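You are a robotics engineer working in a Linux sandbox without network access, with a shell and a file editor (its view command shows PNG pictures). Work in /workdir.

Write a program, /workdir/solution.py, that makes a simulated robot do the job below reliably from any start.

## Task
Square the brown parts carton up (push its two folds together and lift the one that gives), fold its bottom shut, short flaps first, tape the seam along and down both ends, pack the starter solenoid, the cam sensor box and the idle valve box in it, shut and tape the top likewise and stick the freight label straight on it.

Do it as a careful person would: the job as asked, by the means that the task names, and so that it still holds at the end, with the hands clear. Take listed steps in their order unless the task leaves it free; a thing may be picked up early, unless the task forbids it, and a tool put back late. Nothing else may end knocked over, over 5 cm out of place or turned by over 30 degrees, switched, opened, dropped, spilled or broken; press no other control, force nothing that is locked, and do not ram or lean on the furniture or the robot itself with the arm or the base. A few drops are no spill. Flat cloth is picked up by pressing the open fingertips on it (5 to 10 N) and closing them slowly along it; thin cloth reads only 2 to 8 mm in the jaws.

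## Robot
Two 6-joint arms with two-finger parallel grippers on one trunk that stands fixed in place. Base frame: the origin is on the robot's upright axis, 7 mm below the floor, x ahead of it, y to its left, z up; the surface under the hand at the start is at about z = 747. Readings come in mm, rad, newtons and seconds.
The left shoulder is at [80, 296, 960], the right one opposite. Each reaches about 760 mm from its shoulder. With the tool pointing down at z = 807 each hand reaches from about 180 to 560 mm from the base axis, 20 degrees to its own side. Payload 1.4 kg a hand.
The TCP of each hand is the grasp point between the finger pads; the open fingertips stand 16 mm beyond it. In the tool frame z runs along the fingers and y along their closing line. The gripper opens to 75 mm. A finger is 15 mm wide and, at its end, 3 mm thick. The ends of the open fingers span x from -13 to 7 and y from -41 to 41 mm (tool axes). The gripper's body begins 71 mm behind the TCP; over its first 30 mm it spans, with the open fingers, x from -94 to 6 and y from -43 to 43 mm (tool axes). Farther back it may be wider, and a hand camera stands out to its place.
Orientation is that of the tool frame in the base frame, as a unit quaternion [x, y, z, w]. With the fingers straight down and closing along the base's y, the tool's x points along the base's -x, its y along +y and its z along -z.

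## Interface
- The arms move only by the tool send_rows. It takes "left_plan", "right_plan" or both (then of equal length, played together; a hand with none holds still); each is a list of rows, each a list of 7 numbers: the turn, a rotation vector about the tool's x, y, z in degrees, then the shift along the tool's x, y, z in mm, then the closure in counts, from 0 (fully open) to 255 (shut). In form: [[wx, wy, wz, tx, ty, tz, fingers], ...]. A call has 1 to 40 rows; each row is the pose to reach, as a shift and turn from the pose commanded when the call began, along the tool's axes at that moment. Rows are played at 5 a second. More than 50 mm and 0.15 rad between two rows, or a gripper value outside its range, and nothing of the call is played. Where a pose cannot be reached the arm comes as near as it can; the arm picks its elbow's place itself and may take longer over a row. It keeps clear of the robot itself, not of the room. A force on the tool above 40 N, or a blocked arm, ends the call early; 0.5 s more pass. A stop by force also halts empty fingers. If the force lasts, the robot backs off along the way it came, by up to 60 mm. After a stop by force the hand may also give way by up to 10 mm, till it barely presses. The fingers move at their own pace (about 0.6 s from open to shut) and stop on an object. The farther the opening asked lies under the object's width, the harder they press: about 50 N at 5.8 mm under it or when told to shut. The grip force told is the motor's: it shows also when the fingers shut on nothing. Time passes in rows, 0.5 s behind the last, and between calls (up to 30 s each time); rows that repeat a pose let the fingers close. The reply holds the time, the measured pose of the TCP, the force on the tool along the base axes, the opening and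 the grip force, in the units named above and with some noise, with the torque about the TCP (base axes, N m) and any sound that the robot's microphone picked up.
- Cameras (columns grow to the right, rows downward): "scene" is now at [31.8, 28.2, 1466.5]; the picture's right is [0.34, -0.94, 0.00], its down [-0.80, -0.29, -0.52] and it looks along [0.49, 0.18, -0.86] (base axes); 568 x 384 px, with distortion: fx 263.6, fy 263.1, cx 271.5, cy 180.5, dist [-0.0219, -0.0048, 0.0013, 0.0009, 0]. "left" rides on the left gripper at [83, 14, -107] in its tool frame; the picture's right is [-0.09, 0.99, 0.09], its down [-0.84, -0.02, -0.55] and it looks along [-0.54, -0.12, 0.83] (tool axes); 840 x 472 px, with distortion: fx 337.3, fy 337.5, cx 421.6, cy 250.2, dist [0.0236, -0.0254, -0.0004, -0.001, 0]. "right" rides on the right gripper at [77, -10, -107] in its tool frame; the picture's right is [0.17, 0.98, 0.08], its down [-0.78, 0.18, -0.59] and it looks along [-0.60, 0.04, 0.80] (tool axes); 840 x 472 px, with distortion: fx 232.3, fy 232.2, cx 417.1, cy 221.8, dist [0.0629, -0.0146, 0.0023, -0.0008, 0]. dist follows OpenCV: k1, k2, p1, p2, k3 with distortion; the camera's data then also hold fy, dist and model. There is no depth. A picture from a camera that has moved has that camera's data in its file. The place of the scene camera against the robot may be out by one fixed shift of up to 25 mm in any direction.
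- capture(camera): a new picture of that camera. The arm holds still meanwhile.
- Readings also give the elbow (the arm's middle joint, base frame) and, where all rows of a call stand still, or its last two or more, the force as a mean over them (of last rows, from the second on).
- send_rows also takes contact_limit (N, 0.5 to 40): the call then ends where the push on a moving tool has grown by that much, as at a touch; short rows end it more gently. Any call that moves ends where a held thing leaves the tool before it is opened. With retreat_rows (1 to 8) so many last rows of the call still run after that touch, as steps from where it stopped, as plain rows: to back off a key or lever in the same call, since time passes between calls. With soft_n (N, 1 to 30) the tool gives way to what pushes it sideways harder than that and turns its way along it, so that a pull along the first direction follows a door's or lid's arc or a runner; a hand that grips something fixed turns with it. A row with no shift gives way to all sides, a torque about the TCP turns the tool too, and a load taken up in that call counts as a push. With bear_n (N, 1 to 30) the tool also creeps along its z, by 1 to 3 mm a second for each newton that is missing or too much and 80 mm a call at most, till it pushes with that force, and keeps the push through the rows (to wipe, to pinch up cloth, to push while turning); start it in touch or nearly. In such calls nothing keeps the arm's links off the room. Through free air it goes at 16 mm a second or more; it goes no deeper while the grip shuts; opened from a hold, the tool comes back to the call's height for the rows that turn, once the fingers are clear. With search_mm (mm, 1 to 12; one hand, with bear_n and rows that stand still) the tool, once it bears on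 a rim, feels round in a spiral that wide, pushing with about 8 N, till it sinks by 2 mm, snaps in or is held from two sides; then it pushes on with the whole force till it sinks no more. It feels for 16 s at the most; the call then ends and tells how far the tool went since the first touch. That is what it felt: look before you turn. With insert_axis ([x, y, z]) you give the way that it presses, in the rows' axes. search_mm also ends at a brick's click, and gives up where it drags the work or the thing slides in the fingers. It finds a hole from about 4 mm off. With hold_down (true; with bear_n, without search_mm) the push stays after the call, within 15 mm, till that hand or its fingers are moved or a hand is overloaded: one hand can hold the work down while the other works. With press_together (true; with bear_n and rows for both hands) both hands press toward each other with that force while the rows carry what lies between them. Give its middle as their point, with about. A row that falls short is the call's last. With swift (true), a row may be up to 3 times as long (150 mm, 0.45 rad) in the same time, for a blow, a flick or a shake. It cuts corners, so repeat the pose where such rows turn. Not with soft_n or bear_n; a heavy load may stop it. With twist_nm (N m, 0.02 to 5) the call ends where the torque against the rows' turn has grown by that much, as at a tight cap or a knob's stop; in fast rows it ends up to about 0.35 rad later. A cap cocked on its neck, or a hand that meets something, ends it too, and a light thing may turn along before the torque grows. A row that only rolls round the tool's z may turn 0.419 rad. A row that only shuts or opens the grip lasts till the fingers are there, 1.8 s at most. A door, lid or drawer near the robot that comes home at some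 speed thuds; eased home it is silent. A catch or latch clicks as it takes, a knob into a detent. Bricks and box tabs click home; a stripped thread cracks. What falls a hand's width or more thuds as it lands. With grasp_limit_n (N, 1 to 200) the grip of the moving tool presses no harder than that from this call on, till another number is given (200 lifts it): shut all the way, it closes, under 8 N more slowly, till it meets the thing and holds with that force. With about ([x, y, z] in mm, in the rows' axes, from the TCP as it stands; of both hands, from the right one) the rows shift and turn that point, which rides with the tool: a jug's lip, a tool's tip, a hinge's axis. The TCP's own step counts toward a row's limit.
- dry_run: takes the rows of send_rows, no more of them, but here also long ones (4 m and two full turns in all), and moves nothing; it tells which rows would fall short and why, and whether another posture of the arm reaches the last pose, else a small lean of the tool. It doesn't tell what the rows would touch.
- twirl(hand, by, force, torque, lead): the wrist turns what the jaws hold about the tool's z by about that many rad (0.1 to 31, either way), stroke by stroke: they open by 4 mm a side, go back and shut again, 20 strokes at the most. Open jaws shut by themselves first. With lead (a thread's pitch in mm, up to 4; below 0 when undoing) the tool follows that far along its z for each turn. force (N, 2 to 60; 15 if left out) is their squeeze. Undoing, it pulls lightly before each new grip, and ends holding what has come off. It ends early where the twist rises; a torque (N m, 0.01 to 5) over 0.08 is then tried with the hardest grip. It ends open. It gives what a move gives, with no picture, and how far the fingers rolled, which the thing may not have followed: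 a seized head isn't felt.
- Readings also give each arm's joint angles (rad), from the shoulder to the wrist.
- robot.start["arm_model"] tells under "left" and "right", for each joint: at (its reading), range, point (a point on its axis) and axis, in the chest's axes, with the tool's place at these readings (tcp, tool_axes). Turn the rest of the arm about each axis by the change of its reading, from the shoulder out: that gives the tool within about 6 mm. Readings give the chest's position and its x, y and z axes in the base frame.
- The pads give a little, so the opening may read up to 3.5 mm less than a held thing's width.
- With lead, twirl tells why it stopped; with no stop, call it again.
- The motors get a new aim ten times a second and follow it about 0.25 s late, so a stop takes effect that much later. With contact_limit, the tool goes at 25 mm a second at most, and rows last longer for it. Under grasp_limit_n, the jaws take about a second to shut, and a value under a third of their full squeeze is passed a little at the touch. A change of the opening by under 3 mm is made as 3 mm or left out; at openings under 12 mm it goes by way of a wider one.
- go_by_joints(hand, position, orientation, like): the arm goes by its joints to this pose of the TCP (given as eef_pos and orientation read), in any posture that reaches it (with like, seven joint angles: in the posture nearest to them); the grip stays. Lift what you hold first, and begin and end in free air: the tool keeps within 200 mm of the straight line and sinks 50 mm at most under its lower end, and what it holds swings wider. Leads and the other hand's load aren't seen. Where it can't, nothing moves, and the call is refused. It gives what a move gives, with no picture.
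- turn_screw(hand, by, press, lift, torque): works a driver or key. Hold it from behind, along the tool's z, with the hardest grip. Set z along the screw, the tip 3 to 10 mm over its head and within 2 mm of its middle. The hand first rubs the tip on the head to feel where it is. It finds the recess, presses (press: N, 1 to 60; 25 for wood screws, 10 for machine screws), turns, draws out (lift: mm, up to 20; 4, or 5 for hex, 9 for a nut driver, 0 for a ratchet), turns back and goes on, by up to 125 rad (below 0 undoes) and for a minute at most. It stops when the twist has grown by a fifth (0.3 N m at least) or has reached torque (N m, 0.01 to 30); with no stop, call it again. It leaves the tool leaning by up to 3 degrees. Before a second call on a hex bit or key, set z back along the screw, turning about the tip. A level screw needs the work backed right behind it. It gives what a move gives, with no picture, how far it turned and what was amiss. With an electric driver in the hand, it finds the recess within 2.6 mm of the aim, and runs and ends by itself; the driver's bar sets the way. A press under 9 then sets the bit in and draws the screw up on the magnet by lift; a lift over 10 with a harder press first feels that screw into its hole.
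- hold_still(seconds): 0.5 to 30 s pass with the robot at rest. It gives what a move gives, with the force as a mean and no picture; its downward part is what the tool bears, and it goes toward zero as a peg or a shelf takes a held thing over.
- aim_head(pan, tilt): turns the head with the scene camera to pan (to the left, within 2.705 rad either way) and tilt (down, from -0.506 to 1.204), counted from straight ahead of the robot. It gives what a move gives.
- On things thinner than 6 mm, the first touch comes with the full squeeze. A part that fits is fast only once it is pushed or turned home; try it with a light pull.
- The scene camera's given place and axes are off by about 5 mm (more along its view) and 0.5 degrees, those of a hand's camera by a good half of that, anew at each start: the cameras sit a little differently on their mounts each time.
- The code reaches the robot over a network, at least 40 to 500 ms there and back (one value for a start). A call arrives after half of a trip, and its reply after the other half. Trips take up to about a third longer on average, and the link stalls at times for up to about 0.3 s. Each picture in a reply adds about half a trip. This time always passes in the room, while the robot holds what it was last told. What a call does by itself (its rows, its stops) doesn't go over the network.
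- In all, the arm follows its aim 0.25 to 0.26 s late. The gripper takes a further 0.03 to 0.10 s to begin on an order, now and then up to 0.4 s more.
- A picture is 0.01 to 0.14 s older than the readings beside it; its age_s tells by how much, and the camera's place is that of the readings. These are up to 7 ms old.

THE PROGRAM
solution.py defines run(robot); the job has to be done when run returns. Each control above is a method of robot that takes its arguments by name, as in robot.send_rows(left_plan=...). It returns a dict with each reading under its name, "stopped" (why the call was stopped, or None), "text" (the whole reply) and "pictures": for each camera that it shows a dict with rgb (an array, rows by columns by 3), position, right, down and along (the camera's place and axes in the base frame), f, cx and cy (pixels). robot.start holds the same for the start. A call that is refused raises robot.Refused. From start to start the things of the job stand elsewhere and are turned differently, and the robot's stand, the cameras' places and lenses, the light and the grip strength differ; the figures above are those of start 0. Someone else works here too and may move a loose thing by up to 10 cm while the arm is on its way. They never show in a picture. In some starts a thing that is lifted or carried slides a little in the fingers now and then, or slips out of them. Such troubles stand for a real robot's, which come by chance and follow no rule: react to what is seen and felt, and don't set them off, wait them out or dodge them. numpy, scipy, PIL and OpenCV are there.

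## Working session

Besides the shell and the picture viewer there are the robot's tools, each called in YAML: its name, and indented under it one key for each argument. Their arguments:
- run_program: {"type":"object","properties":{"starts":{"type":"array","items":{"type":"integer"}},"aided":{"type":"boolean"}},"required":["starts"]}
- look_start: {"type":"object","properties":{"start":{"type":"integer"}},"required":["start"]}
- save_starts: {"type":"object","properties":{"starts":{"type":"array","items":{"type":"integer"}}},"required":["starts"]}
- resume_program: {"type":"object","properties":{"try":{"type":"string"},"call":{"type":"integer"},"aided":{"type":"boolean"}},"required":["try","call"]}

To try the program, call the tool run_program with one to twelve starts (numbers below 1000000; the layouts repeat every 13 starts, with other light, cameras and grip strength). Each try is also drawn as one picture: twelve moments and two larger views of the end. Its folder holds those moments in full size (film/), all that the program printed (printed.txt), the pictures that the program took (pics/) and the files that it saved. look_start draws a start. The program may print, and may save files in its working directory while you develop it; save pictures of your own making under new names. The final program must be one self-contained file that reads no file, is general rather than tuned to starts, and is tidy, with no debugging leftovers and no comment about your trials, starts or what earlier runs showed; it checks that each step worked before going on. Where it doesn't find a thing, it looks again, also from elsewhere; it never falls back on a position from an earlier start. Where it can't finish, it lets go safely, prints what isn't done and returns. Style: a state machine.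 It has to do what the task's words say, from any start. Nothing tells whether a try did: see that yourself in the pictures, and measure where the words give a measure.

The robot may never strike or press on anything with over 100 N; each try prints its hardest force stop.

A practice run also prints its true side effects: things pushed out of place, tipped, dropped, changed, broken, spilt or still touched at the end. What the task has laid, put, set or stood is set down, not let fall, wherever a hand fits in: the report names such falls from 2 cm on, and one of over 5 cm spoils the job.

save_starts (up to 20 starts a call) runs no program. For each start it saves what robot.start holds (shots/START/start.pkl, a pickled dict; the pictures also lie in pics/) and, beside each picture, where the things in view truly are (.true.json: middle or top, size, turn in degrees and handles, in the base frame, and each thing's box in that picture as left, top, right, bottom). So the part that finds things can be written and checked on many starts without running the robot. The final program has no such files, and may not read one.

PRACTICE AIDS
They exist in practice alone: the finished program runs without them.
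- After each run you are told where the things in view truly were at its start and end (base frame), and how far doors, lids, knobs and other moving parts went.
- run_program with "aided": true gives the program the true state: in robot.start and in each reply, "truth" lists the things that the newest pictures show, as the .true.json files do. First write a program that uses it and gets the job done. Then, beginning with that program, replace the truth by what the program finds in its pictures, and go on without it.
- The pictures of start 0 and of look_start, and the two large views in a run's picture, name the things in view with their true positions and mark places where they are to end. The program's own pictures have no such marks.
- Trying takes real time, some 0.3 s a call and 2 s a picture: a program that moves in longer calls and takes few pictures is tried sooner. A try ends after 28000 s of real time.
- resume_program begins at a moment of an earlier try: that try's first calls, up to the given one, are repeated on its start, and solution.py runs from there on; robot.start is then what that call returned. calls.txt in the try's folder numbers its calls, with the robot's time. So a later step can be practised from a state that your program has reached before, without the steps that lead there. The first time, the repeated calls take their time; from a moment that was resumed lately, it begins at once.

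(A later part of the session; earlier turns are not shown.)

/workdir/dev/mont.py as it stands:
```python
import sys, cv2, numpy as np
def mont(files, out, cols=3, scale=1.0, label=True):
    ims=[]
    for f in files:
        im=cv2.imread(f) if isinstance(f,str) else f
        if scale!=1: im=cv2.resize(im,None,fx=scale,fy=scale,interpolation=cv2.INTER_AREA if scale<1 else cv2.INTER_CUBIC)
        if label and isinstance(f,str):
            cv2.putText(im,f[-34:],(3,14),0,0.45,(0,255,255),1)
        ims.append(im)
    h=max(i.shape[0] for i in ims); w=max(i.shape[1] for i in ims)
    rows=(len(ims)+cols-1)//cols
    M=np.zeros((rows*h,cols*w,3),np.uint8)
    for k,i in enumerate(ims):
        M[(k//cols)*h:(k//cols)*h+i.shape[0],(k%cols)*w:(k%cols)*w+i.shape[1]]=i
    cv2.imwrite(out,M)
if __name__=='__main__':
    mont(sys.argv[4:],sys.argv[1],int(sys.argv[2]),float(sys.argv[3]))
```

```bash
cd /workdir; ./last 3
```

```text
/workdir/runs/011_start8
50 (30, 9) l[400 0 750] d[0 -2 3] r[-1 0 0] F[0 9 3] r[363 -381 817] d[-1 3 -3] r[0 0 0] F[1 -8 2] W=26.8 
51 (45, 6) l[401 0 750] d[0 -1 2] r[-1 0 0] F[1 5 4] r[366 -360 850] d[1 -1 -1] r[0 0 0] F[-2 -5 2] W=41.0 
52 (60, 5) l[401 1 750] d[0 -1 2] r[-1 0 0] F[1 5 3] r[369 -332 876] d[0 -5 1] r[-2 0 0] F[-1 -6 2] W=54.5 
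53 (75, 4) l[401 1 750] d[0 -1 2] r[0 0 0] F[-1 4 4] r[372 -293 898] d[-1 -4 6] r[-1 0 0] F[1 -3 4] W=70.7 
54 (90, 4) l[401 1 750] d[0 -1 2] r[0 0 0] F[-1 3 2] r[376 -248 907] d[-1 -1 10] r[0 -1 1] F[0 -2 8] W=87.1 
checkpoint 90 55
56 (110, 4) l[401 3 749] d[1 0 2] r[0 0 1] F[0 3 0] r[379 -190 888] d[-2 2 -1] r[1 0 0] F[-2 -3 0] W=116.0 lt=3 |[ 377 -134  738] y-96 t2
57 left off r[384 -183 884] d[2 9 -4] r[2 -1 0] F[0 0 2] W=116.5  |[ 379 -132  734] y-96 t0
58 (125, 4) r[389 -149 866] d[3 6 -3] r[2 -1 0] F[-1 -3 2] W=129.5  |[ 381 -127  734] y-96 t0
59 (140, 4) r[390 -137 858] d[1 -12 16] r[-2 0 1] F[0 -6 6] W=135.0  |[ 382 -127  736] y-96 t1
60 (155, 4) r[388 -132 854] d[-2 -30 48] r[-6 1 3] F[0 -6 15] W=135.0  |[ 381 -125  734] y-96 t0
checkpoint 155 61
62 (140, 0) r[383 -143 850] d[-6 -18 9] r[-5 2 1] F[1 -2 1] W=134.4  |[ 380 -125  734] y-96 t0
63 (125, 0) r[383 -160 871] d[-2 -4 1] r[-2 1 0] F[0 -1 1] W=124.5  |[ 381 -123  734] y-96 t0
64 (110, 0) r[381 -193 887] d[-1 0 -1] r[0 0 0] F[0 1 0] W=111.4  |[ 381 -123  734] y-96 t0
65 (95, 0) r[377 -232 897] d[-1 1 -1] r[0 0 0] F[0 0 0] W=96.6  |[ 381 -123  734] y-96 t0
66 (80, 0) r[373 -274 894] d[-1 0 -1] r[0 0 0] F[0 1 0] W=88.4  |[ 381 -123  734] y-96 t0
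67 (65, 0) r[370 -313 881] d[0 2 0] r[0 0 0] F[3 0 0] W=88.2  |[ 381 -123  734] y-96 t0
68 wait W=88.2  |[ 381 -123  734] y-96 t0
```

View /tmp/m.jpg

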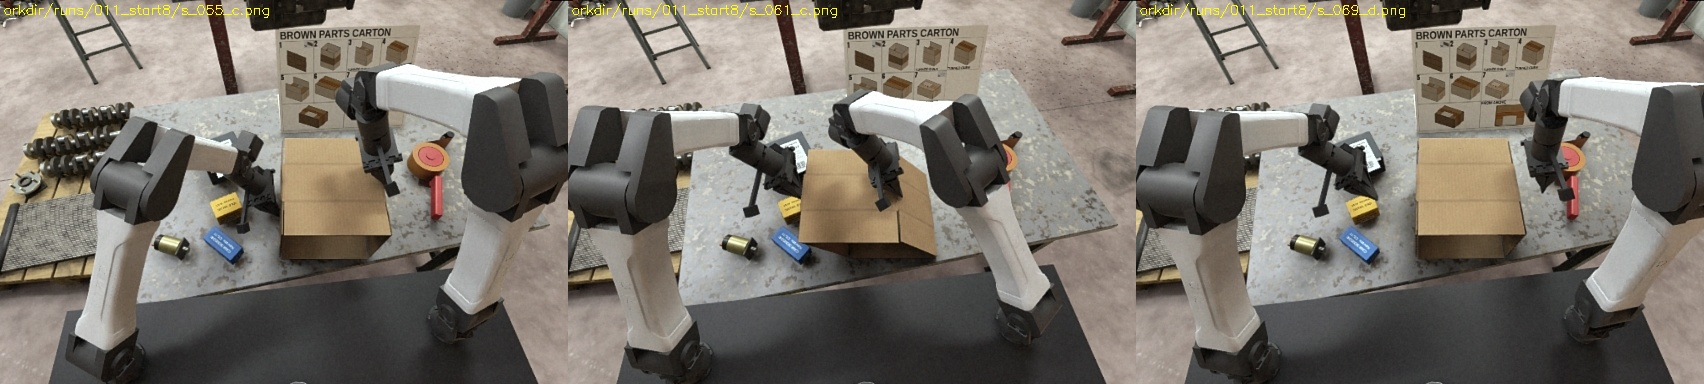

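```bash
cd /workdir && ls && ls dev runs && wc -l dev/*.py && cat dev/lib0.py
```

```text
dev
last
pics
runs
shots
solution.py
start0
dev:
build.py
calib.py
devlib.py
dv.py
e1.py
e2.py
e3.py
e4.py
e5.py
fitcal.py
fitkin.py
lib0.py
mont.py
rig.py
vis0.py

runs:
002_start1
003_start8
004_start8
005_start1
005_start17
005_start8
006_start8
007_start8
008_start8
009_start8
010_start8
011_start8
    7 dev/build.py
   97 dev/calib.py
   39 dev/devlib.py
   61 dev/dv.py
   33 dev/e1.py
   45 dev/e2.py
   42 dev/e3.py
   20 dev/e4.py
   25 dev/e5.py
   37 dev/fitcal.py
   20 dev/fitkin.py
  147 dev/lib0.py
   17 dev/mont.py
  170 dev/rig.py
   53 dev/vis0.py
  813 total
import math
import numpy as np
import cv2
from scipy.spatial.transform import Rotation as Rot

UP = np.array([0.0, 0.0, 1.0])
HANDS = ("left", "right")
SIDE = {"left": 1.0, "right": -1.0}
JOINT_LO = np.array([-2.58309, -1.53589, 0.03491, -1.53589, 0.03491, -2.05949])
JOINT_HI = np.array([3.01942, 2.05949, 3.05433, 1.53589, 3.10669, 2.05949])
SHOULDER_Z, UPPER, FORE, FORE_BEND = 960.0, 264.0, math.hypot(245, 60), math.atan2(60, 245)
WRIST, TOOL_Z, TOOL_X = 74.0, 166.3, 44.0


def vec(*a):
    return np.array(a, float)


def unit(v):
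    v = np.asarray(v, float)
    return v / np.linalg.norm(v)


def pose(p, R=None):
    T = np.eye(4)
    if R is not None:
        T[:3, :3] = R
    T[:3, 3] = p
    return T


def frame(z, y):
    z = unit(z)
    y = np.asarray(y, float)
    y = unit(y - z * (y @ z))
    return np.column_stack([np.cross(y, z), y, z])


def rot(axis, deg):
    return Rot.from_rotvec(unit(axis) * math.radians(deg)).as_matrix()


def inv(T):
    return pose(-T[:3, :3].T @ T[:3, 3], T[:3, :3].T)


def apply(T, p):
    return np.asarray(p, float) @ T[:3, :3].T + T[:3, 3]


def rotvec(R):
    return Rot.from_matrix(R).as_rotvec()


def blend(A, B, s):
    turn = Rot.from_rotvec(s * rotvec(A[:3, :3].T @ B[:3, :3])).as_matrix()
    return pose(A[:3, 3] + s * (B[:3, 3] - A[:3, 3]), A[:3, :3] @ turn)


def _rx(a):
    c, s = math.cos(a), math.sin(a)
    return np.array([[1, 0, 0], [0, c, -s], [0, s, c]])


def _ry(a):
    c, s = math.cos(a), math.sin(a)
    return np.array([[c, 0, s], [0, 1, 0], [-s, 0, c]])


def _rz(a):
    c, s = math.cos(a), math.sin(a)
    return np.array([[c, -s, 0], [s, c, 0], [0, 0, 1]])


def links(hand, q):
    """Shoulder, elbow, the two wrist points and the tool's pose at joint angles q."""
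    s = SIDE[hand]
    R = _rz(-s * q[0])
    shoulder = vec(60, 300 * s, SHOULDER_Z) + R @ vec(20, 0, 0)
    R = R @ _ry(q[1])
    elbow = shoulder + R @ vec(0, 0, UPPER)
    R = R @ _ry(q[2] - math.pi / 2)
    pitch = elbow + R @ vec(245, 0, 60)
    R = R @ _ry(q[3] - math.pi / 2)
    wrist = pitch + R @ vec(0, 0, -WRIST)
    R = R @ _rx(s * (q[4] - math.pi / 2)) @ _rz(s * q[5]) @ np.diag([-1.0, 1.0, -1.0])
    return shoulder, elbow, pitch, wrist, pose(wrist + R @ vec(TOOL_X, 0, TOOL_Z), R)


def fk(hand, q):
    return links(hand, q)[4]


def ik(hand, T, offsets=0.0):
    """Joint readings for a tool pose, and how far (rad) they stay inside their ranges."""
    s = SIDE[hand]
    R = T[:3, :3]
    w = T[:3, 3] - R @ vec(TOOL_X, 0, TOOL_Z) - vec(60, 300 * s, SHOULDER_Z)
    az = math.atan2(w[1], w[0])
    M = _rz(-az) @ R
    z = M[:, 2]
    pitch = math.atan2(-z[0], -z[2])
    side = math.asin(max(-1.0, min(1.0, z[1])))
    N = (_ry(pitch) @ _rx(side)).T @ M
    roll = math.atan2(-N[0, 1], N[1, 1])
    r = math.hypot(w[0], w[1]) - 20 + WRIST * math.sin(pitch)
    h = w[2] + WRIST * math.cos(pitch)
    d = math.hypot(r, h)
    c = (d * d - UPPER ** 2 - FORE ** 2) / (2 * UPPER * FORE)
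    bend = math.acos(max(-1.0, min(1.0, c)))
    q2 = math.atan2(r, h) - math.atan2(FORE * math.sin(bend), UPPER + FORE * math.cos(bend))
    q3 = bend + FORE_BEND
    q = vec(-s * az, q2, q3, pitch + math.pi - q2 - q3, math.pi / 2 + s * side, s * roll) - offsets
    margin = min(np.min(q - JOINT_LO), np.min(JOINT_HI - q), (UPPER + FORE - 4 - d) / 100)
    return q, margin


def joints_of(reading, hand):
    q = reading[hand + "_joint angles"]
    return vec(q[0], q[1], *q[3:])


def pose_of(reading, hand):
    return pose(reading[hand + "_eef_pos"], Rot.from_quat(reading[hand + "_orientation"]).as_matrix())


def joint_axes(hand, q):
    """A point on each joint's axis, the axes, and the tool's pose."""
    s = SIDE[hand]
    shoulder, elbow, pitch, wrist, T = links(hand, q)
    R = _rz(-s * q[0])
    across = R[:, 1]
    swing = R @ _ry(q[1] + q[2] + q[3] - math.pi)[:, 0]
    points = np.array([vec(60, 300 * s, SHOULDER_Z), shoulder, elbow, pitch, wrist, wrist])
    return points, np.array([-s * UP, across, across, across, s * swing, -s * T[:3, 2]]), T


def torques(hand, q, force, at=None, moment=(0, 0, 0)):
    """Joint torques (N m) that put a force (N) on the point `at`, the TCP if none is given."""
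    points, axes, T = joint_axes(hand, q)
    arm = (T[:3, 3] if at is None else at) - points
    return np.sum(axes * (np.cross(arm / 1000, force) + moment), 1)


def small_pose(x):
    """A pose from a shift (mm) and a rotation vector (degrees)."""
    return pose(x[:3], cv2.Rodrigues(np.radians(x[3:6]))[0])
```

```bash
cd /workdir && cat dev/vis0.py dev/rig.py dev/calib.py
```

```text
class View:
    """A picture with its lens and its place."""

    def __init__(self, pic):
        self.rgb = np.ascontiguousarray(pic["rgb"])
        self.K = np.array([[pic["f"], 0, pic["cx"]], [0, pic.get("fy", pic["f"]), pic["cy"]], [0, 0, 1.0]])
        self.dist = np.array(pic.get("dist", np.zeros(5)), float)
        u, _, vt = np.linalg.svd(np.column_stack([pic["right"], pic["down"], pic["along"]]))
        self.T = pose(pic["position"], u @ vt)
        self.h, self.w = self.rgb.shape[:2]
        r = np.linspace(0, 2.6, 131)
        slope = 1 + 3 * self.dist[0] * r ** 2 + 5 * self.dist[1] * r ** 4 + 7 * self.dist[4] * r ** 6
        self.reach = r[np.minimum.accumulate(slope) > 0.35][-1]

    def project(self, points, T=None):
        c = apply(inv(self.T if T is None else T), points)
        z = np.maximum(c[..., 2], 1e-3)
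        x, y = c[..., 0] / z, c[..., 1] / z
        k1, k2, p1, p2, k3 = self.dist
        r2 = np.minimum(x * x + y * y, self.reach ** 2)
        g = 1 + r2 * (k1 + r2 * (k2 + r2 * k3))
        u = x * g + 2 * p1 * x * y + p2 * (r2 + 2 * x * x)
        v = y * g + p1 * (r2 + 2 * y * y) + 2 * p2 * x * y
        out = np.stack([self.K[0, 0] * u + self.K[0, 2], self.K[1, 1] * v + self.K[1, 2]], -1)
        return np.where((x * x + y * y > self.reach ** 2)[..., None], -1e4, out)

    def rays(self, pixels):
        px = np.asarray(pixels, float)
        xy = cv2.undistortPoints(px.reshape(-1, 1, 2), self.K, self.dist).reshape(px.shape)
        return np.concatenate([xy, np.ones(px.shape[:-1] + (1,))], -1) @ self.T[:3, :3].T

    def on_level(self, pixels, z):
        d = self.rays(pixels)
        return self.T[:3, 3] + d * ((z - self.T[2, 3]) / d[..., 2:])

    def sample(self, points, image=None):
        px = self.project(points).astype(np.float32)
        return cv2.remap(self.rgb if image is None else image, px[..., 0], px[..., 1], cv2.INTER_LINEAR)


def refine(residuals, x, spread, rounds=6, prior=None, soft=1.0):
    """Robust Gauss-Newton; `spread` is how far each unknown is expected to lie from `prior`."""
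    x, spread = np.array(x, float), np.asarray(spread, float)
    prior = np.zeros(len(x)) if prior is None else np.array(prior, float)
    for _ in range(rounds):
        r = residuals(x)
        J = np.column_stack([(residuals(x + 1e-3 * e) - r) / 1e-3 for e in np.diag(spread)])
        w = 1 / (1 + (r / max(soft, 1.5 * np.median(np.abs(r)))) ** 2)
        step = np.linalg.solve(J.T @ (J * w[:, None]) + np.eye(len(x)), J.T @ (w * r) + (x - prior) / spread)
        x -= step * spread
        if np.abs(step).max() < 2e-3:
            break
    return x
class Failed(Exception):
    """A step of the job cannot be finished."""


OPEN, SHUT = 0, 255
STIFFNESS = vec(80, 80, 80, 10, 10, 10)
PARK = vec(-1.15, 0.2, 1.5, 1.35, 1.57, -0.6)


def closure(width):
    return 255 * (1 - min(max(width, 0.0), 75.0) / 75.0)


def apart(A, B):
    """How far two poses lie apart in mm, a turn counting as its arc at a third of a metre."""
    return max(np.linalg.norm(A[:3, 3] - B[:3, 3]), 330 * np.linalg.norm(rotvec(A[:3, :3].T @ B[:3, :3])))


def tip_at(point, R, tip=(0, 0, 16)):
    """The tool pose that puts a point of the tool, by default the fingertips, at `point`."""
    return pose(point - R @ np.asarray(tip, float), R)


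def pushing(T, force, at=None):
    arm = np.zeros(3) if at is None else (at - T[:3, 3]) / 1000
    return T, np.r_[force, np.cross(arm, force)]


class Arm:
    """One arm: its calibration (joint offsets, base and camera mount) and its last command."""

    def __init__(self, hand, start):
        self.hand = hand
        self.error = np.zeros(18)
        self.command = pose_of(start, hand)
        self.mount = inv(self.command) @ View(start["pictures"][hand]).T
        self.grip = OPEN
        self.load = np.zeros(6)
        self.lead = np.zeros(6)

    def base(self, error):
        foot = pose([60, 300 * SIDE[self.hand], SHOULDER_Z - 40])
        return foot @ small_pose(error[6:12]) @ inv(foot)

    def tool(self, q, error=None):
        error = self.error if error is None else error
        return self.base(error) @ fk(self.hand, q + np.radians(error[:6]))

    def camera(self, q, error=None):
        error = self.error if error is None else error
        return self.tool(q, error) @ self.mount @ small_pose(error[12:])

    def joints(self, T):
        return ik(self.hand, inv(self.base(self.error)) @ T, np.radians(self.error[:6]))

    def aim(self):
        return self.tool(ik(self.hand, self.command)[0] - self.lead)


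class Rig:
    """Moves both arms in calibrated coordinates and takes calibrated pictures."""

    def __init__(self, robot):
        self.robot = robot
        self.reading = robot.start
        self.arms = {h: Arm(h, robot.start) for h in HANDS}
        self.scene_error = np.zeros(6)
        self.table = 742.0

    def joints(self, hand):
        return ik(hand, pose_of(self.reading, hand))[0]

    def tool(self, hand):
        return self.arms[hand].tool(self.joints(hand))

    def aim(self, hand):
        return self.arms[hand].aim()

    def force(self, hand):
        return np.array(self.reading.get(hand + "_mean force", self.reading[hand + "_ft_force"]), float)

    def opening(self, hand):
        return self.reading[hand + "_opening"]

    def margin(self, hand, T):
        return self.arms[hand].joints(T)[1]

    def raw_view(self, camera):
        return View(self.robot.capture(camera=camera)["pictures"][camera])

    def scene_pose(self, T, error):
        return pose(T[:3, 3] + error[:3], small_pose(error)[:3, :3] @ T[:3, :3])

    def look(self, camera="scene"):
        view = self.raw_view(camera)
        if camera == "scene":
            view.T = self.scene_pose(view.T, self.scene_error)
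        else:
            arm = self.arms[camera]
            view.T = arm.camera(ik(camera, view.T @ inv(arm.mount))[0])
        return view

    def play(self, paths, grips=None, **options):
        """Plays lists of joint readings, one a row; returns why the robot stopped, if it did."""
        for hand, grip in (grips or {}).items():
            self.arms[hand].grip = grip
        count = len(next(iter(paths.values())))
        size = math.ceil(count / math.ceil(count / 40))
        for first in range(0, count, size):
            plans = {}
            for hand, path in paths.items():
                arm = self.arms[hand]
                steps = [inv(arm.command) @ fk(hand, q) for q in path[first:first + size]]
                plans[hand + "_plan"] = [
                    [*np.degrees(rotvec(D[:3, :3])).tolist(), *D[:3, 3].tolist(), float(arm.grip)] for D in steps]
            self.reading = self.robot.send_rows(**plans, **options)
            stopped = self.reading["stopped"]
            for hand, path in paths.items():
                self.arms[hand].command = (pose_of(self.reading, hand) if stopped
                                           else fk(hand, path[first:first + size][-1]))
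            if stopped:
                return stopped
        return None

    def move(self, speed=150.0, rest=1, grips=None, options=None, **ways):
        """Straight lines through each hand's tool poses, in step. A pose may come with the push to exert there."""
        ways = {h: [k if isinstance(k, tuple) else (k, np.zeros(6)) for k in (w if isinstance(w, list) else [w])]
                for h, w in ways.items()}
        last = {h: (self.aim(h), self.arms[h].load) for h in ways}
        paths, leads = {h: [] for h in ways}, {}
        for k in range(max(map(len, ways.values()))):
            goal = {h: w[min(k, len(w) - 1)] for h, w in ways.items()}
            length = max(apart(last[h][0], goal[h][0]) + 6 * np.linalg.norm((goal[h][1] - last[h][1])[:3])
                         + 30 * np.linalg.norm((goal[h][1] - last[h][1])[3:]) for h in ways)
            count = max(1, math.ceil(length / (speed / 5)))
            for h in ways:
                for s in np.arange(1, count + 1) / count:
                    T, load = blend(last[h][0], goal[h][0], s), (1 - s) * last[h][1] + s * goal[h][1]
                    q, margin = self.arms[h].joints(T)
                    if margin < -0.03:
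                        raise Failed(f"the {h} hand cannot reach {np.round(T[:3, 3])} {np.round(q, 2)}")
                    leads[h] = np.clip(q + torques(h, q, load[:3], moment=load[3:]) / STIFFNESS, JOINT_LO, JOINT_HI) - q
                    paths[h].append(q + leads[h])
            last = goal
        stopped = self.play({h: p + p[-1:] * rest for h, p in paths.items()}, grips, **(options or {}))
        for h in ways:
            self.arms[h].load, self.arms[h].lead = (np.zeros(6), np.zeros(6)) if stopped else (last[h][1], leads[h])
        return stopped

    def swing(self, rest=1, grips=None, step=44.0, **goals):
        """Joint-space moves through the joint readings or tool poses given for each hand."""
        paths = {}
        for hand, way in goals.items():
            last, paths[hand] = ik(hand, self.arms[hand].command)[0], []
            for goal in [way] if isinstance(way, np.ndarray) else way:
                if goal.ndim == 2:
                    goal, margin = self.arms[hand].joints(goal)
                    if margin < -0.03:
                        raise Failed(f"a pose is out of the {hand} hand's reach")
                probe = [fk(hand, q) for q in np.linspace(last, goal, 13)]
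                rate = max(apart(a, b) for a, b in zip(probe, probe[1:]))
                paths[hand] += list(np.linspace(last, goal, max(1, math.ceil(12 * rate / step)) + 1)[1:])
                last = goal
            self.arms[hand].load, self.arms[hand].lead = np.zeros(6), np.zeros(6)
        count = max(map(len, paths.values())) + rest
        return self.play({h: p + p[-1:] * (count - len(p)) for h, p in paths.items()}, grips)

    def grip(self, rows=4, options=None, **grips):
        paths = {h: [ik(h, self.arms[h].command)[0]] * rows for h in grips}
        return self.play(paths, grips, **(options or {}))
SURVEY = np.array([[-0.4, 0.0, 1.7, 1.3, 1.3, -1.2], [0.6, 0.3, 1.9, 0.8, 2.3, -1.6], [0.5, 0.2, 1.8, 0.9, 1.4, -1.0],
                   [0.3, 0.5, 1.1, 1.2, 1.4, -0.9], [0.1, 0.1, 1.9, 0.5, 1.7, 0.0], [0.3, 0.65, 1.1, 1.4, 2.0, 1.1],
                   [0.0, 0.85, 1.1, 1.4, 0.9, 1.2], [0.5, -0.3, 2.1, 0.8, 1.8, 1.6], [-0.4, 0.5, 1.75, 0.6, 0.9, 1.6],
                   [-0.4, 0.35, 1.95, 1.0, 0.8, 1.0]])
ARM_SPREAD = np.r_[2, 2, 2, 4, 3, 5, 10, 10, 6, 0.7, 0.7, 0.2, 3, 3, 3, 0.4, 0.4, 0.4]
SCENE_SPREAD = np.r_[14, 14, 14, 0.6, 0.6, 0.6, 12]


def level_grid(x0, x1, y0, y1, z, step):
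    """Points of a level plane, laid out like a map seen from the robot."""
    x, y = np.meshgrid(np.arange(x1, x0, -step), np.arange(y1, y0, -step), indexing="ij")
    return np.dstack([x, y, np.full(x.shape, z)]).astype(float)


def bench_texture(view, grid):
    grey = np.log(cv2.cvtColor(view.rgb, cv2.COLOR_RGB2GRAY).astype(np.float32) + 10)
    top = view.sample(grid, np.dstack([grey, np.ones_like(grey)]))
    band = cv2.GaussianBlur(top[..., 0], (0, 0), 1.0) - cv2.GaussianBlur(top[..., 0], (0, 0), 5.0)
    return np.clip(band, -0.1, 0.1), cv2.erode((top[..., 1] > 0.99).astype(np.uint8), np.ones((9, 9))) > 0


def patch_matches(view, texture, bare, grid, reach, least):
    """Where patches of the bench, as a hand camera sees them, lie in the scene camera's map."""
    half, step = 12, grid[0, 0, 0] - grid[1, 0, 0]
    seen, valid = bench_texture(view, grid)
    padded = cv2.copyMakeBorder(texture, reach, reach, reach, reach, cv2.BORDER_CONSTANT)
    pairs = []
    for i in range(half, grid.shape[0] - half, half):
        for j in range(half, grid.shape[1] - half, half):
            if unit(grid[i, j] - view.T[:3, 3])[2] > -0.4 or not valid[i - half:i + half, j - half:j + half].all():
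                continue
            m = cv2.matchTemplate(padded[i - half:i + half + 2 * reach, j - half:j + half + 2 * reach],
                                  seen[i - half:i + half, j - half:j + half], cv2.TM_CCOEFF_NORMED)
            _, best, _, (b, a) = cv2.minMaxLoc(m)
            row, col = i + a - reach, j + b - reach
            if best < least or not (0 < a < 2 * reach and 0 < b < 2 * reach):
                continue
            if 0 <= row < bare.shape[0] and 0 <= col < bare.shape[1] and bare[row, col]:
                da = 0.5 * (m[a - 1, b] - m[a + 1, b]) / (m[a - 1, b] - 2 * best + m[a + 1, b] - 1e-9)
                db = 0.5 * (m[a, b - 1] - m[a, b + 1]) / (m[a, b - 1] - 2 * best + m[a, b + 1] - 1e-9)
                pairs.append((grid[row, col] - step * vec(da, db, 0), grid[i, j]))
    return np.array(pairs).reshape(-1, 2, 3)


def register(view, texture, bare, grid):
    """Places a hand camera on the bench's pattern; gives the matched bench points and their pixels."""
    for reach, least, tolerance in ((35, 0.5, 5.0), (6, 0.65, 2.0), (3, 0.7, 1.3)):
        pairs = patch_matches(view, texture, bare, grid, reach, least)
        if len(pairs) < 15:
            return None
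        _, good = cv2.findHomography(pairs[:, 1, :2], pairs[:, 0, :2], cv2.RANSAC, tolerance, maxIters=5000)
        if good is None or good.sum() < 15:
            return None
        pairs = pairs[good.ravel() > 0]
        points, pixels, T = pairs[:, 0], view.project(pairs[:, 1]), view.T
        x = refine(lambda x: (view.project(points, T @ small_pose(x)) - pixels).ravel(),
                   np.zeros(6), [30, 30, 30, 8, 8, 8])
        view.T = T @ small_pose(x)
    keep = np.linspace(0, len(points) - 1, min(len(points), 60)).astype(int)
    return (points[keep], pixels[keep]) if len(points) >= 25 else None


def calibrate(rig):
    """Fits both arms, the scene camera and the bench's height to one another. Gives each arm's misfits in pixels."""
    scene = rig.raw_view("scene")
    grid = level_grid(160, 860, -700, 560, rig.table, 2.0)
    texture, bare = bench_texture(scene, grid)
    tint = np.log(cv2.GaussianBlur(scene.sample(grid), (0, 0), 3).astype(np.float32) + 8)
    tint = tint[..., 0] - tint[..., 2]
    bare &= cv2.erode((np.abs(tint - np.median(tint[bare])) < 0.25).astype(np.uint8), np.ones((17, 17))) > 0
    shots = []
    for hand, arm in rig.arms.items():
        for q in SURVEY:
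            rig.swing(rest=4, **{hand: q})
            view = rig.raw_view(hand)
            joints = ik(hand, view.T @ inv(arm.mount))[0]
            found = register(view, texture, bare, grid)
            if found:
                shots.append((hand, joints, view, found[0] - scene.T[:3, 3], found[1]))
        rig.swing(rest=0, **{hand: PARK})

    def misfits(x):
        eye, turn = scene.T[:3, 3] + x[:3], small_pose(x)[:3, :3]
        for hand, joints, view, rays, pixels in shots:
            rays = rays @ turn.T
            points = eye + rays * ((rig.table + x[6] - eye[2]) / rays[:, 2:])
            error = x[7:25] if hand == "left" else x[25:]
            yield (view.project(points, rig.arms[hand].camera(joints, error)) - pixels).ravel()

    if not shots:
        return {h: [] for h in HANDS}
    x = refine(lambda x: 0.4 * np.concatenate(list(misfits(x))), np.zeros(43),
               np.r_[SCENE_SPREAD, ARM_SPREAD, ARM_SPREAD], rounds=10, soft=0.4)
    left = [float(np.sqrt(np.mean(m ** 2))) for m in misfits(x)]
    rig.scene_error, rig.table = x[:6], rig.table + x[6]
    rig.arms["left"].error, rig.arms["right"].error = x[7:25], x[25:]
    return {h: [m for m, shot in zip(left, shots) if shot[0] == h] for h in HANDS}
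```

```bash
cd /workdir && cat dev/devlib.py dev/build.py dev/e5.py dev/dv.py last
```

```text
import pickle, base64, copy
np.set_printoptions(precision=1,suppress=True,linewidth=170)
class Spy:
    """counts calls, keeps the newest truth"""
    def __init__(s,robot,n=0):
        s.r=robot; s.n=n; s.start=robot.start; s.Refused=robot.Refused; s.truth={}; s.fresh=set(); s.eat(robot.start); s.pics=[]
    def eat(s,r):
        s.fresh=set()
        for t in r.get('truth') or []:
            k=t['name'].replace('brown parts carton ','').replace('brown parts ',''); s.truth[k]=t; s.fresh.add(k)
    def __getattr__(s,name):
        def f(**k):
            r=getattr(s.r,name)(**k); s.n+=1; s.eat(r)
            if r.get('stopped'): log('STOP',s.n,r['stopped'])
            if name!='dry_run':
                ex=[l for l in r['text'].split('\n') if not l.startswith(('left_','right_','chest','head pan','clock','taken')) and 'joints allow' not in l]
                if ex: log('NOTE',s.n,ex)
            return r
        return f
def log(*a):
    with open('log.txt','a') as f: print(*a,file=f)
def angles(sp):
    ab=lambda k:''.join(w[0] for w in k.split()[:2])
    c=sp.truth.get('carton') if 'carton' in sp.fresh else None
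    w=[(180-sp.truth[k]['now'] if k[0]=='b' else sp.truth[k]['now']) for k in sorted(sp.fresh) if k.endswith('wall')]
    return (f"W={w[-1]:.1f} " if w else '')+' '.join(f"{ab(k)}={sp.truth[k]['now']:.0f}" for k in sorted(sp.fresh,key=lambda k:k.split()[::-1]) if k.endswith('flap') and abs(sp.truth[k]['now'])>1.5)+(f" |{vec(*c['centre']).astype(int)} y{c['yaw']:.0f} t{c['tilt']}" if c else '')
def checkpoint(name,rig,**more):
    r=copy.copy(rig); r.robot=None; r.reading={k:v for k,v in r.reading.items() if k!='pictures'}
    pickle.dump(dict(n=rig.robot.n,rig={**r.__dict__,'arms':{h:a.__dict__ for h,a in r.arms.items()}},more=more,truth=rig.robot.truth),open(f'ck_{name}.pkl','wb')); log('checkpoint',name,rig.robot.n)
def restore(robot):
    d=pickle.loads(base64.b64decode(CK)); rig=Rig.__new__(Rig); rig.__dict__.update(d['rig']); rig.robot=Spy(robot,d['n']); rig.robot.truth={**d['truth'],**rig.robot.truth}
    for h in HANDS:
        a=Arm.__new__(Arm); a.load=np.zeros(6); a.lead=np.zeros(6); a.__dict__.update(d['rig']['arms'][h]); rig.arms[h]=a
    return rig,d['more']
def snap(rig,name,cam='scene'):
    v=rig.look(cam); cv2.imwrite(f's_{rig.robot.n:03d}_{name}.png',v.rgb[...,::-1]); pickle.dump({k:x for k,x in v.__dict__.items() if k!='rgb'},open(f's_{rig.robot.n:03d}_{name}.pkl','wb')); return v
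def I(a): return '['+' '.join(str(int(round(x))) for x in a)+']'
def state(rig,tag,hands=HANDS):
    log(rig.robot.n,tag,*[f"{h[0]}{I(rig.tool(h)[:3,3])} d{I((rig.tool(h)-rig.aim(h))[:3,3])} r{I(np.degrees(rotvec(rig.tool(h)[:3,:3]@rig.aim(h)[:3,:3].T)))} F{I(rig.force(h))}"+(f" o{rig.opening(h):.1f}" if 0.4<rig.opening(h)<74 else '') for h in hands],angles(rig.robot))
import sys,base64,os,pickle
# build.py experiment.py [checkpoint.pkl]
parts=[p for p in 'lib0 vis0 rig calib see model plan'.split() if os.path.exists(f'/workdir/dev/{p}.py')]
src='\n\n'.join(open(f'/workdir/dev/{p}.py').read() for p in parts+['devlib'])
if len(sys.argv)>2:
    b=open(sys.argv[2],'rb').read(); src+='\nCK=%r\n'%base64.b64encode(b).decode(); print('call',pickle.loads(b)['n'])
open('/workdir/solution.py','w').write(src+'\n\n'+'\n'.join(open(f).read() for f in sys.argv[1].split(',')))
def run(robot):
    rig,M=restore(robot)
    C=pose([380.7,-204.4,rig.table],rot(UP,-95.5))@pose([-195,0,0])   # origin at left fold
    u,v=C[:3,0],C[:3,1]; P=lambda a,b,c:apply(C,[a,b,c])
    def tilt(deg): return frame(rot(v,deg)@-UP,-u)   # + : fingers point toward -u
    rig.look()
    rig.swing(grips=dict(left=SHUT,right=SHUT),left=tip_at(P(-12,0,100),tilt(-30)),right=tip_at(P(400,0,100),tilt(0)))
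    rig.move(left=pushing(tip_at(P(-12,0,0),tilt(-33)),-1*UP),right=tip_at(P(402,0,-2),tilt(0)),rest=2)
    def fold(th): return P(230+160*math.cos(math.radians(th))+1,0,160*math.sin(math.radians(th))+3)
    def keys(th,F,down=2):
        a=P(-3,0,0); d=unit(fold(th)-a); s=min(9+th*0.15,18)
        return pushing(tip_at(a,tilt(-min(42,max(33,th-70)))),F*u*(d@u)-down*UP,a),pushing(tip_at(fold(th),tilt(-min(25,max(0,th-30)*0.35)),(0,3+s*0.2,16-s)),-F*d,fold(th))
    def go(*K,left=True):
        k=[keys(*x) for x in K]
        rig.move(speed=80,right=[x[1] for x in k],**(dict(left=[x[0] for x in k]) if left else {})); state(rig,K[-1],HANDS if left else ['right'])
    go((2,4),(6,6),(6,24),(10,22),(15,18),(22,13),(30,9))
    for k in ((45,6),(60,5),(75,4),(90,4)): go(k)
    snap(rig,'c'); checkpoint('90',rig)
    go((100,4),(110,4))
    rig.move(left=tip_at(P(-90,0,110),tilt(-42))); state(rig,'left off',['right'])
    for th in (125,140,155): go((th,4),left=False)
    snap(rig,'c'); checkpoint('155',rig)
    for th in (140,125,110,95,80,65): go((th,0),left=False)
    rig.robot.hold_still(seconds=10); state(rig,'wait',[])
    snap(rig,'d')
import json,glob,sys,pickle,os
sys.path.insert(0,'/workdir/dev')
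from mont import mont
np.set_printoptions(precision=2,suppress=True,linewidth=170)
def loadpic(f):
    d=json.load(open(f[:-4]+'.json')); d['rgb']=cv2.imread(f)[...,::-1]; return d
def load(f): return View(loadpic(f))
def grid(x0,x1,y0,y1,z,s):
    X,Y=np.meshgrid(np.arange(x1,x0,-s),np.arange(y1,y0,-s),indexing='ij'); return np.dstack([X,Y,np.full(X.shape,z)]).astype(float)
def save(f,rgb): cv2.imwrite(f,np.ascontiguousarray(rgb[...,::-1]) if rgb.ndim==3 else rgb)
from scipy.optimize import least_squares
def norm_tex(v,G,s):
    g=cv2.cvtColor(v.rgb,cv2.COLOR_RGB2GRAY).astype(np.float32)
    im=v.sample(G,np.log(g+10)); ok=v.sample(G,np.ones_like(g))>0.99
    im=cv2.GaussianBlur(im,(0,0),2.0/s)-cv2.GaussianBlur(im,(0,0),10/s)
    return im,cv2.erode(ok.astype(np.uint8),np.ones((9,9)))>0
def register(v,ref,z,pivot,s=1.5,iters=(45,14,6),box=(200,800,-750,450)):
    G=grid(*box,z,s); A,oa=norm_tex(ref,G,s); T0=v.T.copy(); x=np.zeros(6); h=int(27/s)
    mk=lambda x: pose(pivot+x[:3],Rot.from_rotvec(np.radians(x[3:])).as_matrix())@pose(-pivot)@T0
    for S in iters:
        S=int(S/s); B,ob=norm_tex(v,G,s); P=[];Q=[]
        for i in range(h+S,G.shape[0]-h-S,h):
            for j in range(h+S,G.shape[1]-h-S,h):
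                if not ob[i-h:i+h,j-h:j+h].all(): continue
                m=cv2.matchTemplate(A[i-h-S:i+h+S,j-h-S:j+h+S],B[i-h:i+h,j-h:j+h],cv2.TM_CCOEFF_NORMED)
                _,mx,_,(b,a)=cv2.minMaxLoc(m)
                if mx<0.6 or not(0<a<2*S and 0<b<2*S): continue
                da=0.5*(m[a-1,b]-m[a+1,b])/(m[a-1,b]-2*mx+m[a+1,b]); db=0.5*(m[a,b-1]-m[a,b+1])/(m[a,b-1]-2*mx+m[a,b+1])
                P.append(G[i,j]-s*vec(a-S+da,b-S+db,0)); Q.append(v.project(G[i,j]))
        if len(P)<8: v.T=T0; return None
        P=np.array(P);Q=np.array(Q)
        for fs in (8,3,1):
            r=least_squares(lambda x:np.r_[(v.project(P,mk(x))-Q).ravel(),x[:3]/30],x,loss='cauchy',f_scale=fs); x=r.x
        v.T=mk(x)
    e=np.linalg.norm(r.fun[:-3].reshape(-1,2),axis=1)
    return x,len(P),int((e<1.5).sum())
def matches(v,ref,A,G,s,S,thr=0.55):
    h=int(24/s); S=int(S/s); B,ob=norm_tex(v,G,s); Ap=cv2.copyMakeBorder(A,S,S,S,S,cv2.BORDER_CONSTANT); P=[];Q=[]
    for i in range(h,G.shape[0]-h,h):
        for j in range(h,G.shape[1]-h,h):
            d=G[i,j]-v.T[:3,3]
            if not ob[i-h:i+h,j-h:j+h].all() or -d[2]<0.4*np.linalg.norm(d): continue
            m=cv2.matchTemplate(Ap[i-h:i+h+2*S,j-h:j+h+2*S],B[i-h:i+h,j-h:j+h],cv2.TM_CCOEFF_NORMED)
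            _,mx,_,(b,a)=cv2.minMaxLoc(m)
            if mx<thr or not(0<a<2*S and 0<b<2*S): continue
            da=0.5*(m[a-1,b]-m[a+1,b])/(m[a-1,b]-2*mx+m[a+1,b]); db=0.5*(m[a,b-1]-m[a,b+1])/(m[a,b-1]-2*mx+m[a,b+1])
            P.append(G[i,j]-s*vec(a-S+da,b-S+db,0)); Q.append(G[i,j])
    return np.array(P),np.array(Q)
def register2(v,ref,z,s=2.0):
    G=grid(200,850,-750,450,z,s); A,oa=norm_tex(ref,G,s); A=np.clip(A,-.1,.1)
    for S,tol in ((70,5),(12,2),(6,1.2)):
        P,Q=matches(v,ref,A,G,s,S,0.5 if S>20 else 0.7)
        if len(P)<12: return None
        H,inl=cv2.findHomography(Q[:,:2],P[:,:2],cv2.RANSAC,tol,maxIters=5000)
        if H is None or inl.sum()<12: return None
        inl=inl.ravel()>0; P=P[inl]; px=v.project(Q[inl]); T0=v.T.copy()
        mk=lambda x: T0@pose(x[:3],Rot.from_rotvec(np.radians(x[3:])).as_matrix())
        r=least_squares(lambda x:np.r_[(v.project(P,mk(x))-px).ravel(),x[:3]/30],np.zeros(6),loss='cauchy'); v.T=mk(r.x)
    return ref.project(P),px
def loadsnap(f):
    v=View.__new__(View); v.__dict__.update(pickle.load(open(f[:-4]+'.pkl','rb'))); v.rgb=cv2.imread(f)[...,::-1].copy(); return v
#!/bin/bash
# last [cols scale]: log of the newest run, and its snaps as /tmp/m.jpg
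d=$(ls -d /workdir/runs/* | tail -1); echo $d; cat $d/log.txt
ls $d/s_*.png >/dev/null 2>&1 && python3 /workdir/dev/mont.py /tmp/m.jpg ${1:-2} ${2:-1} $d/s_*.png
```

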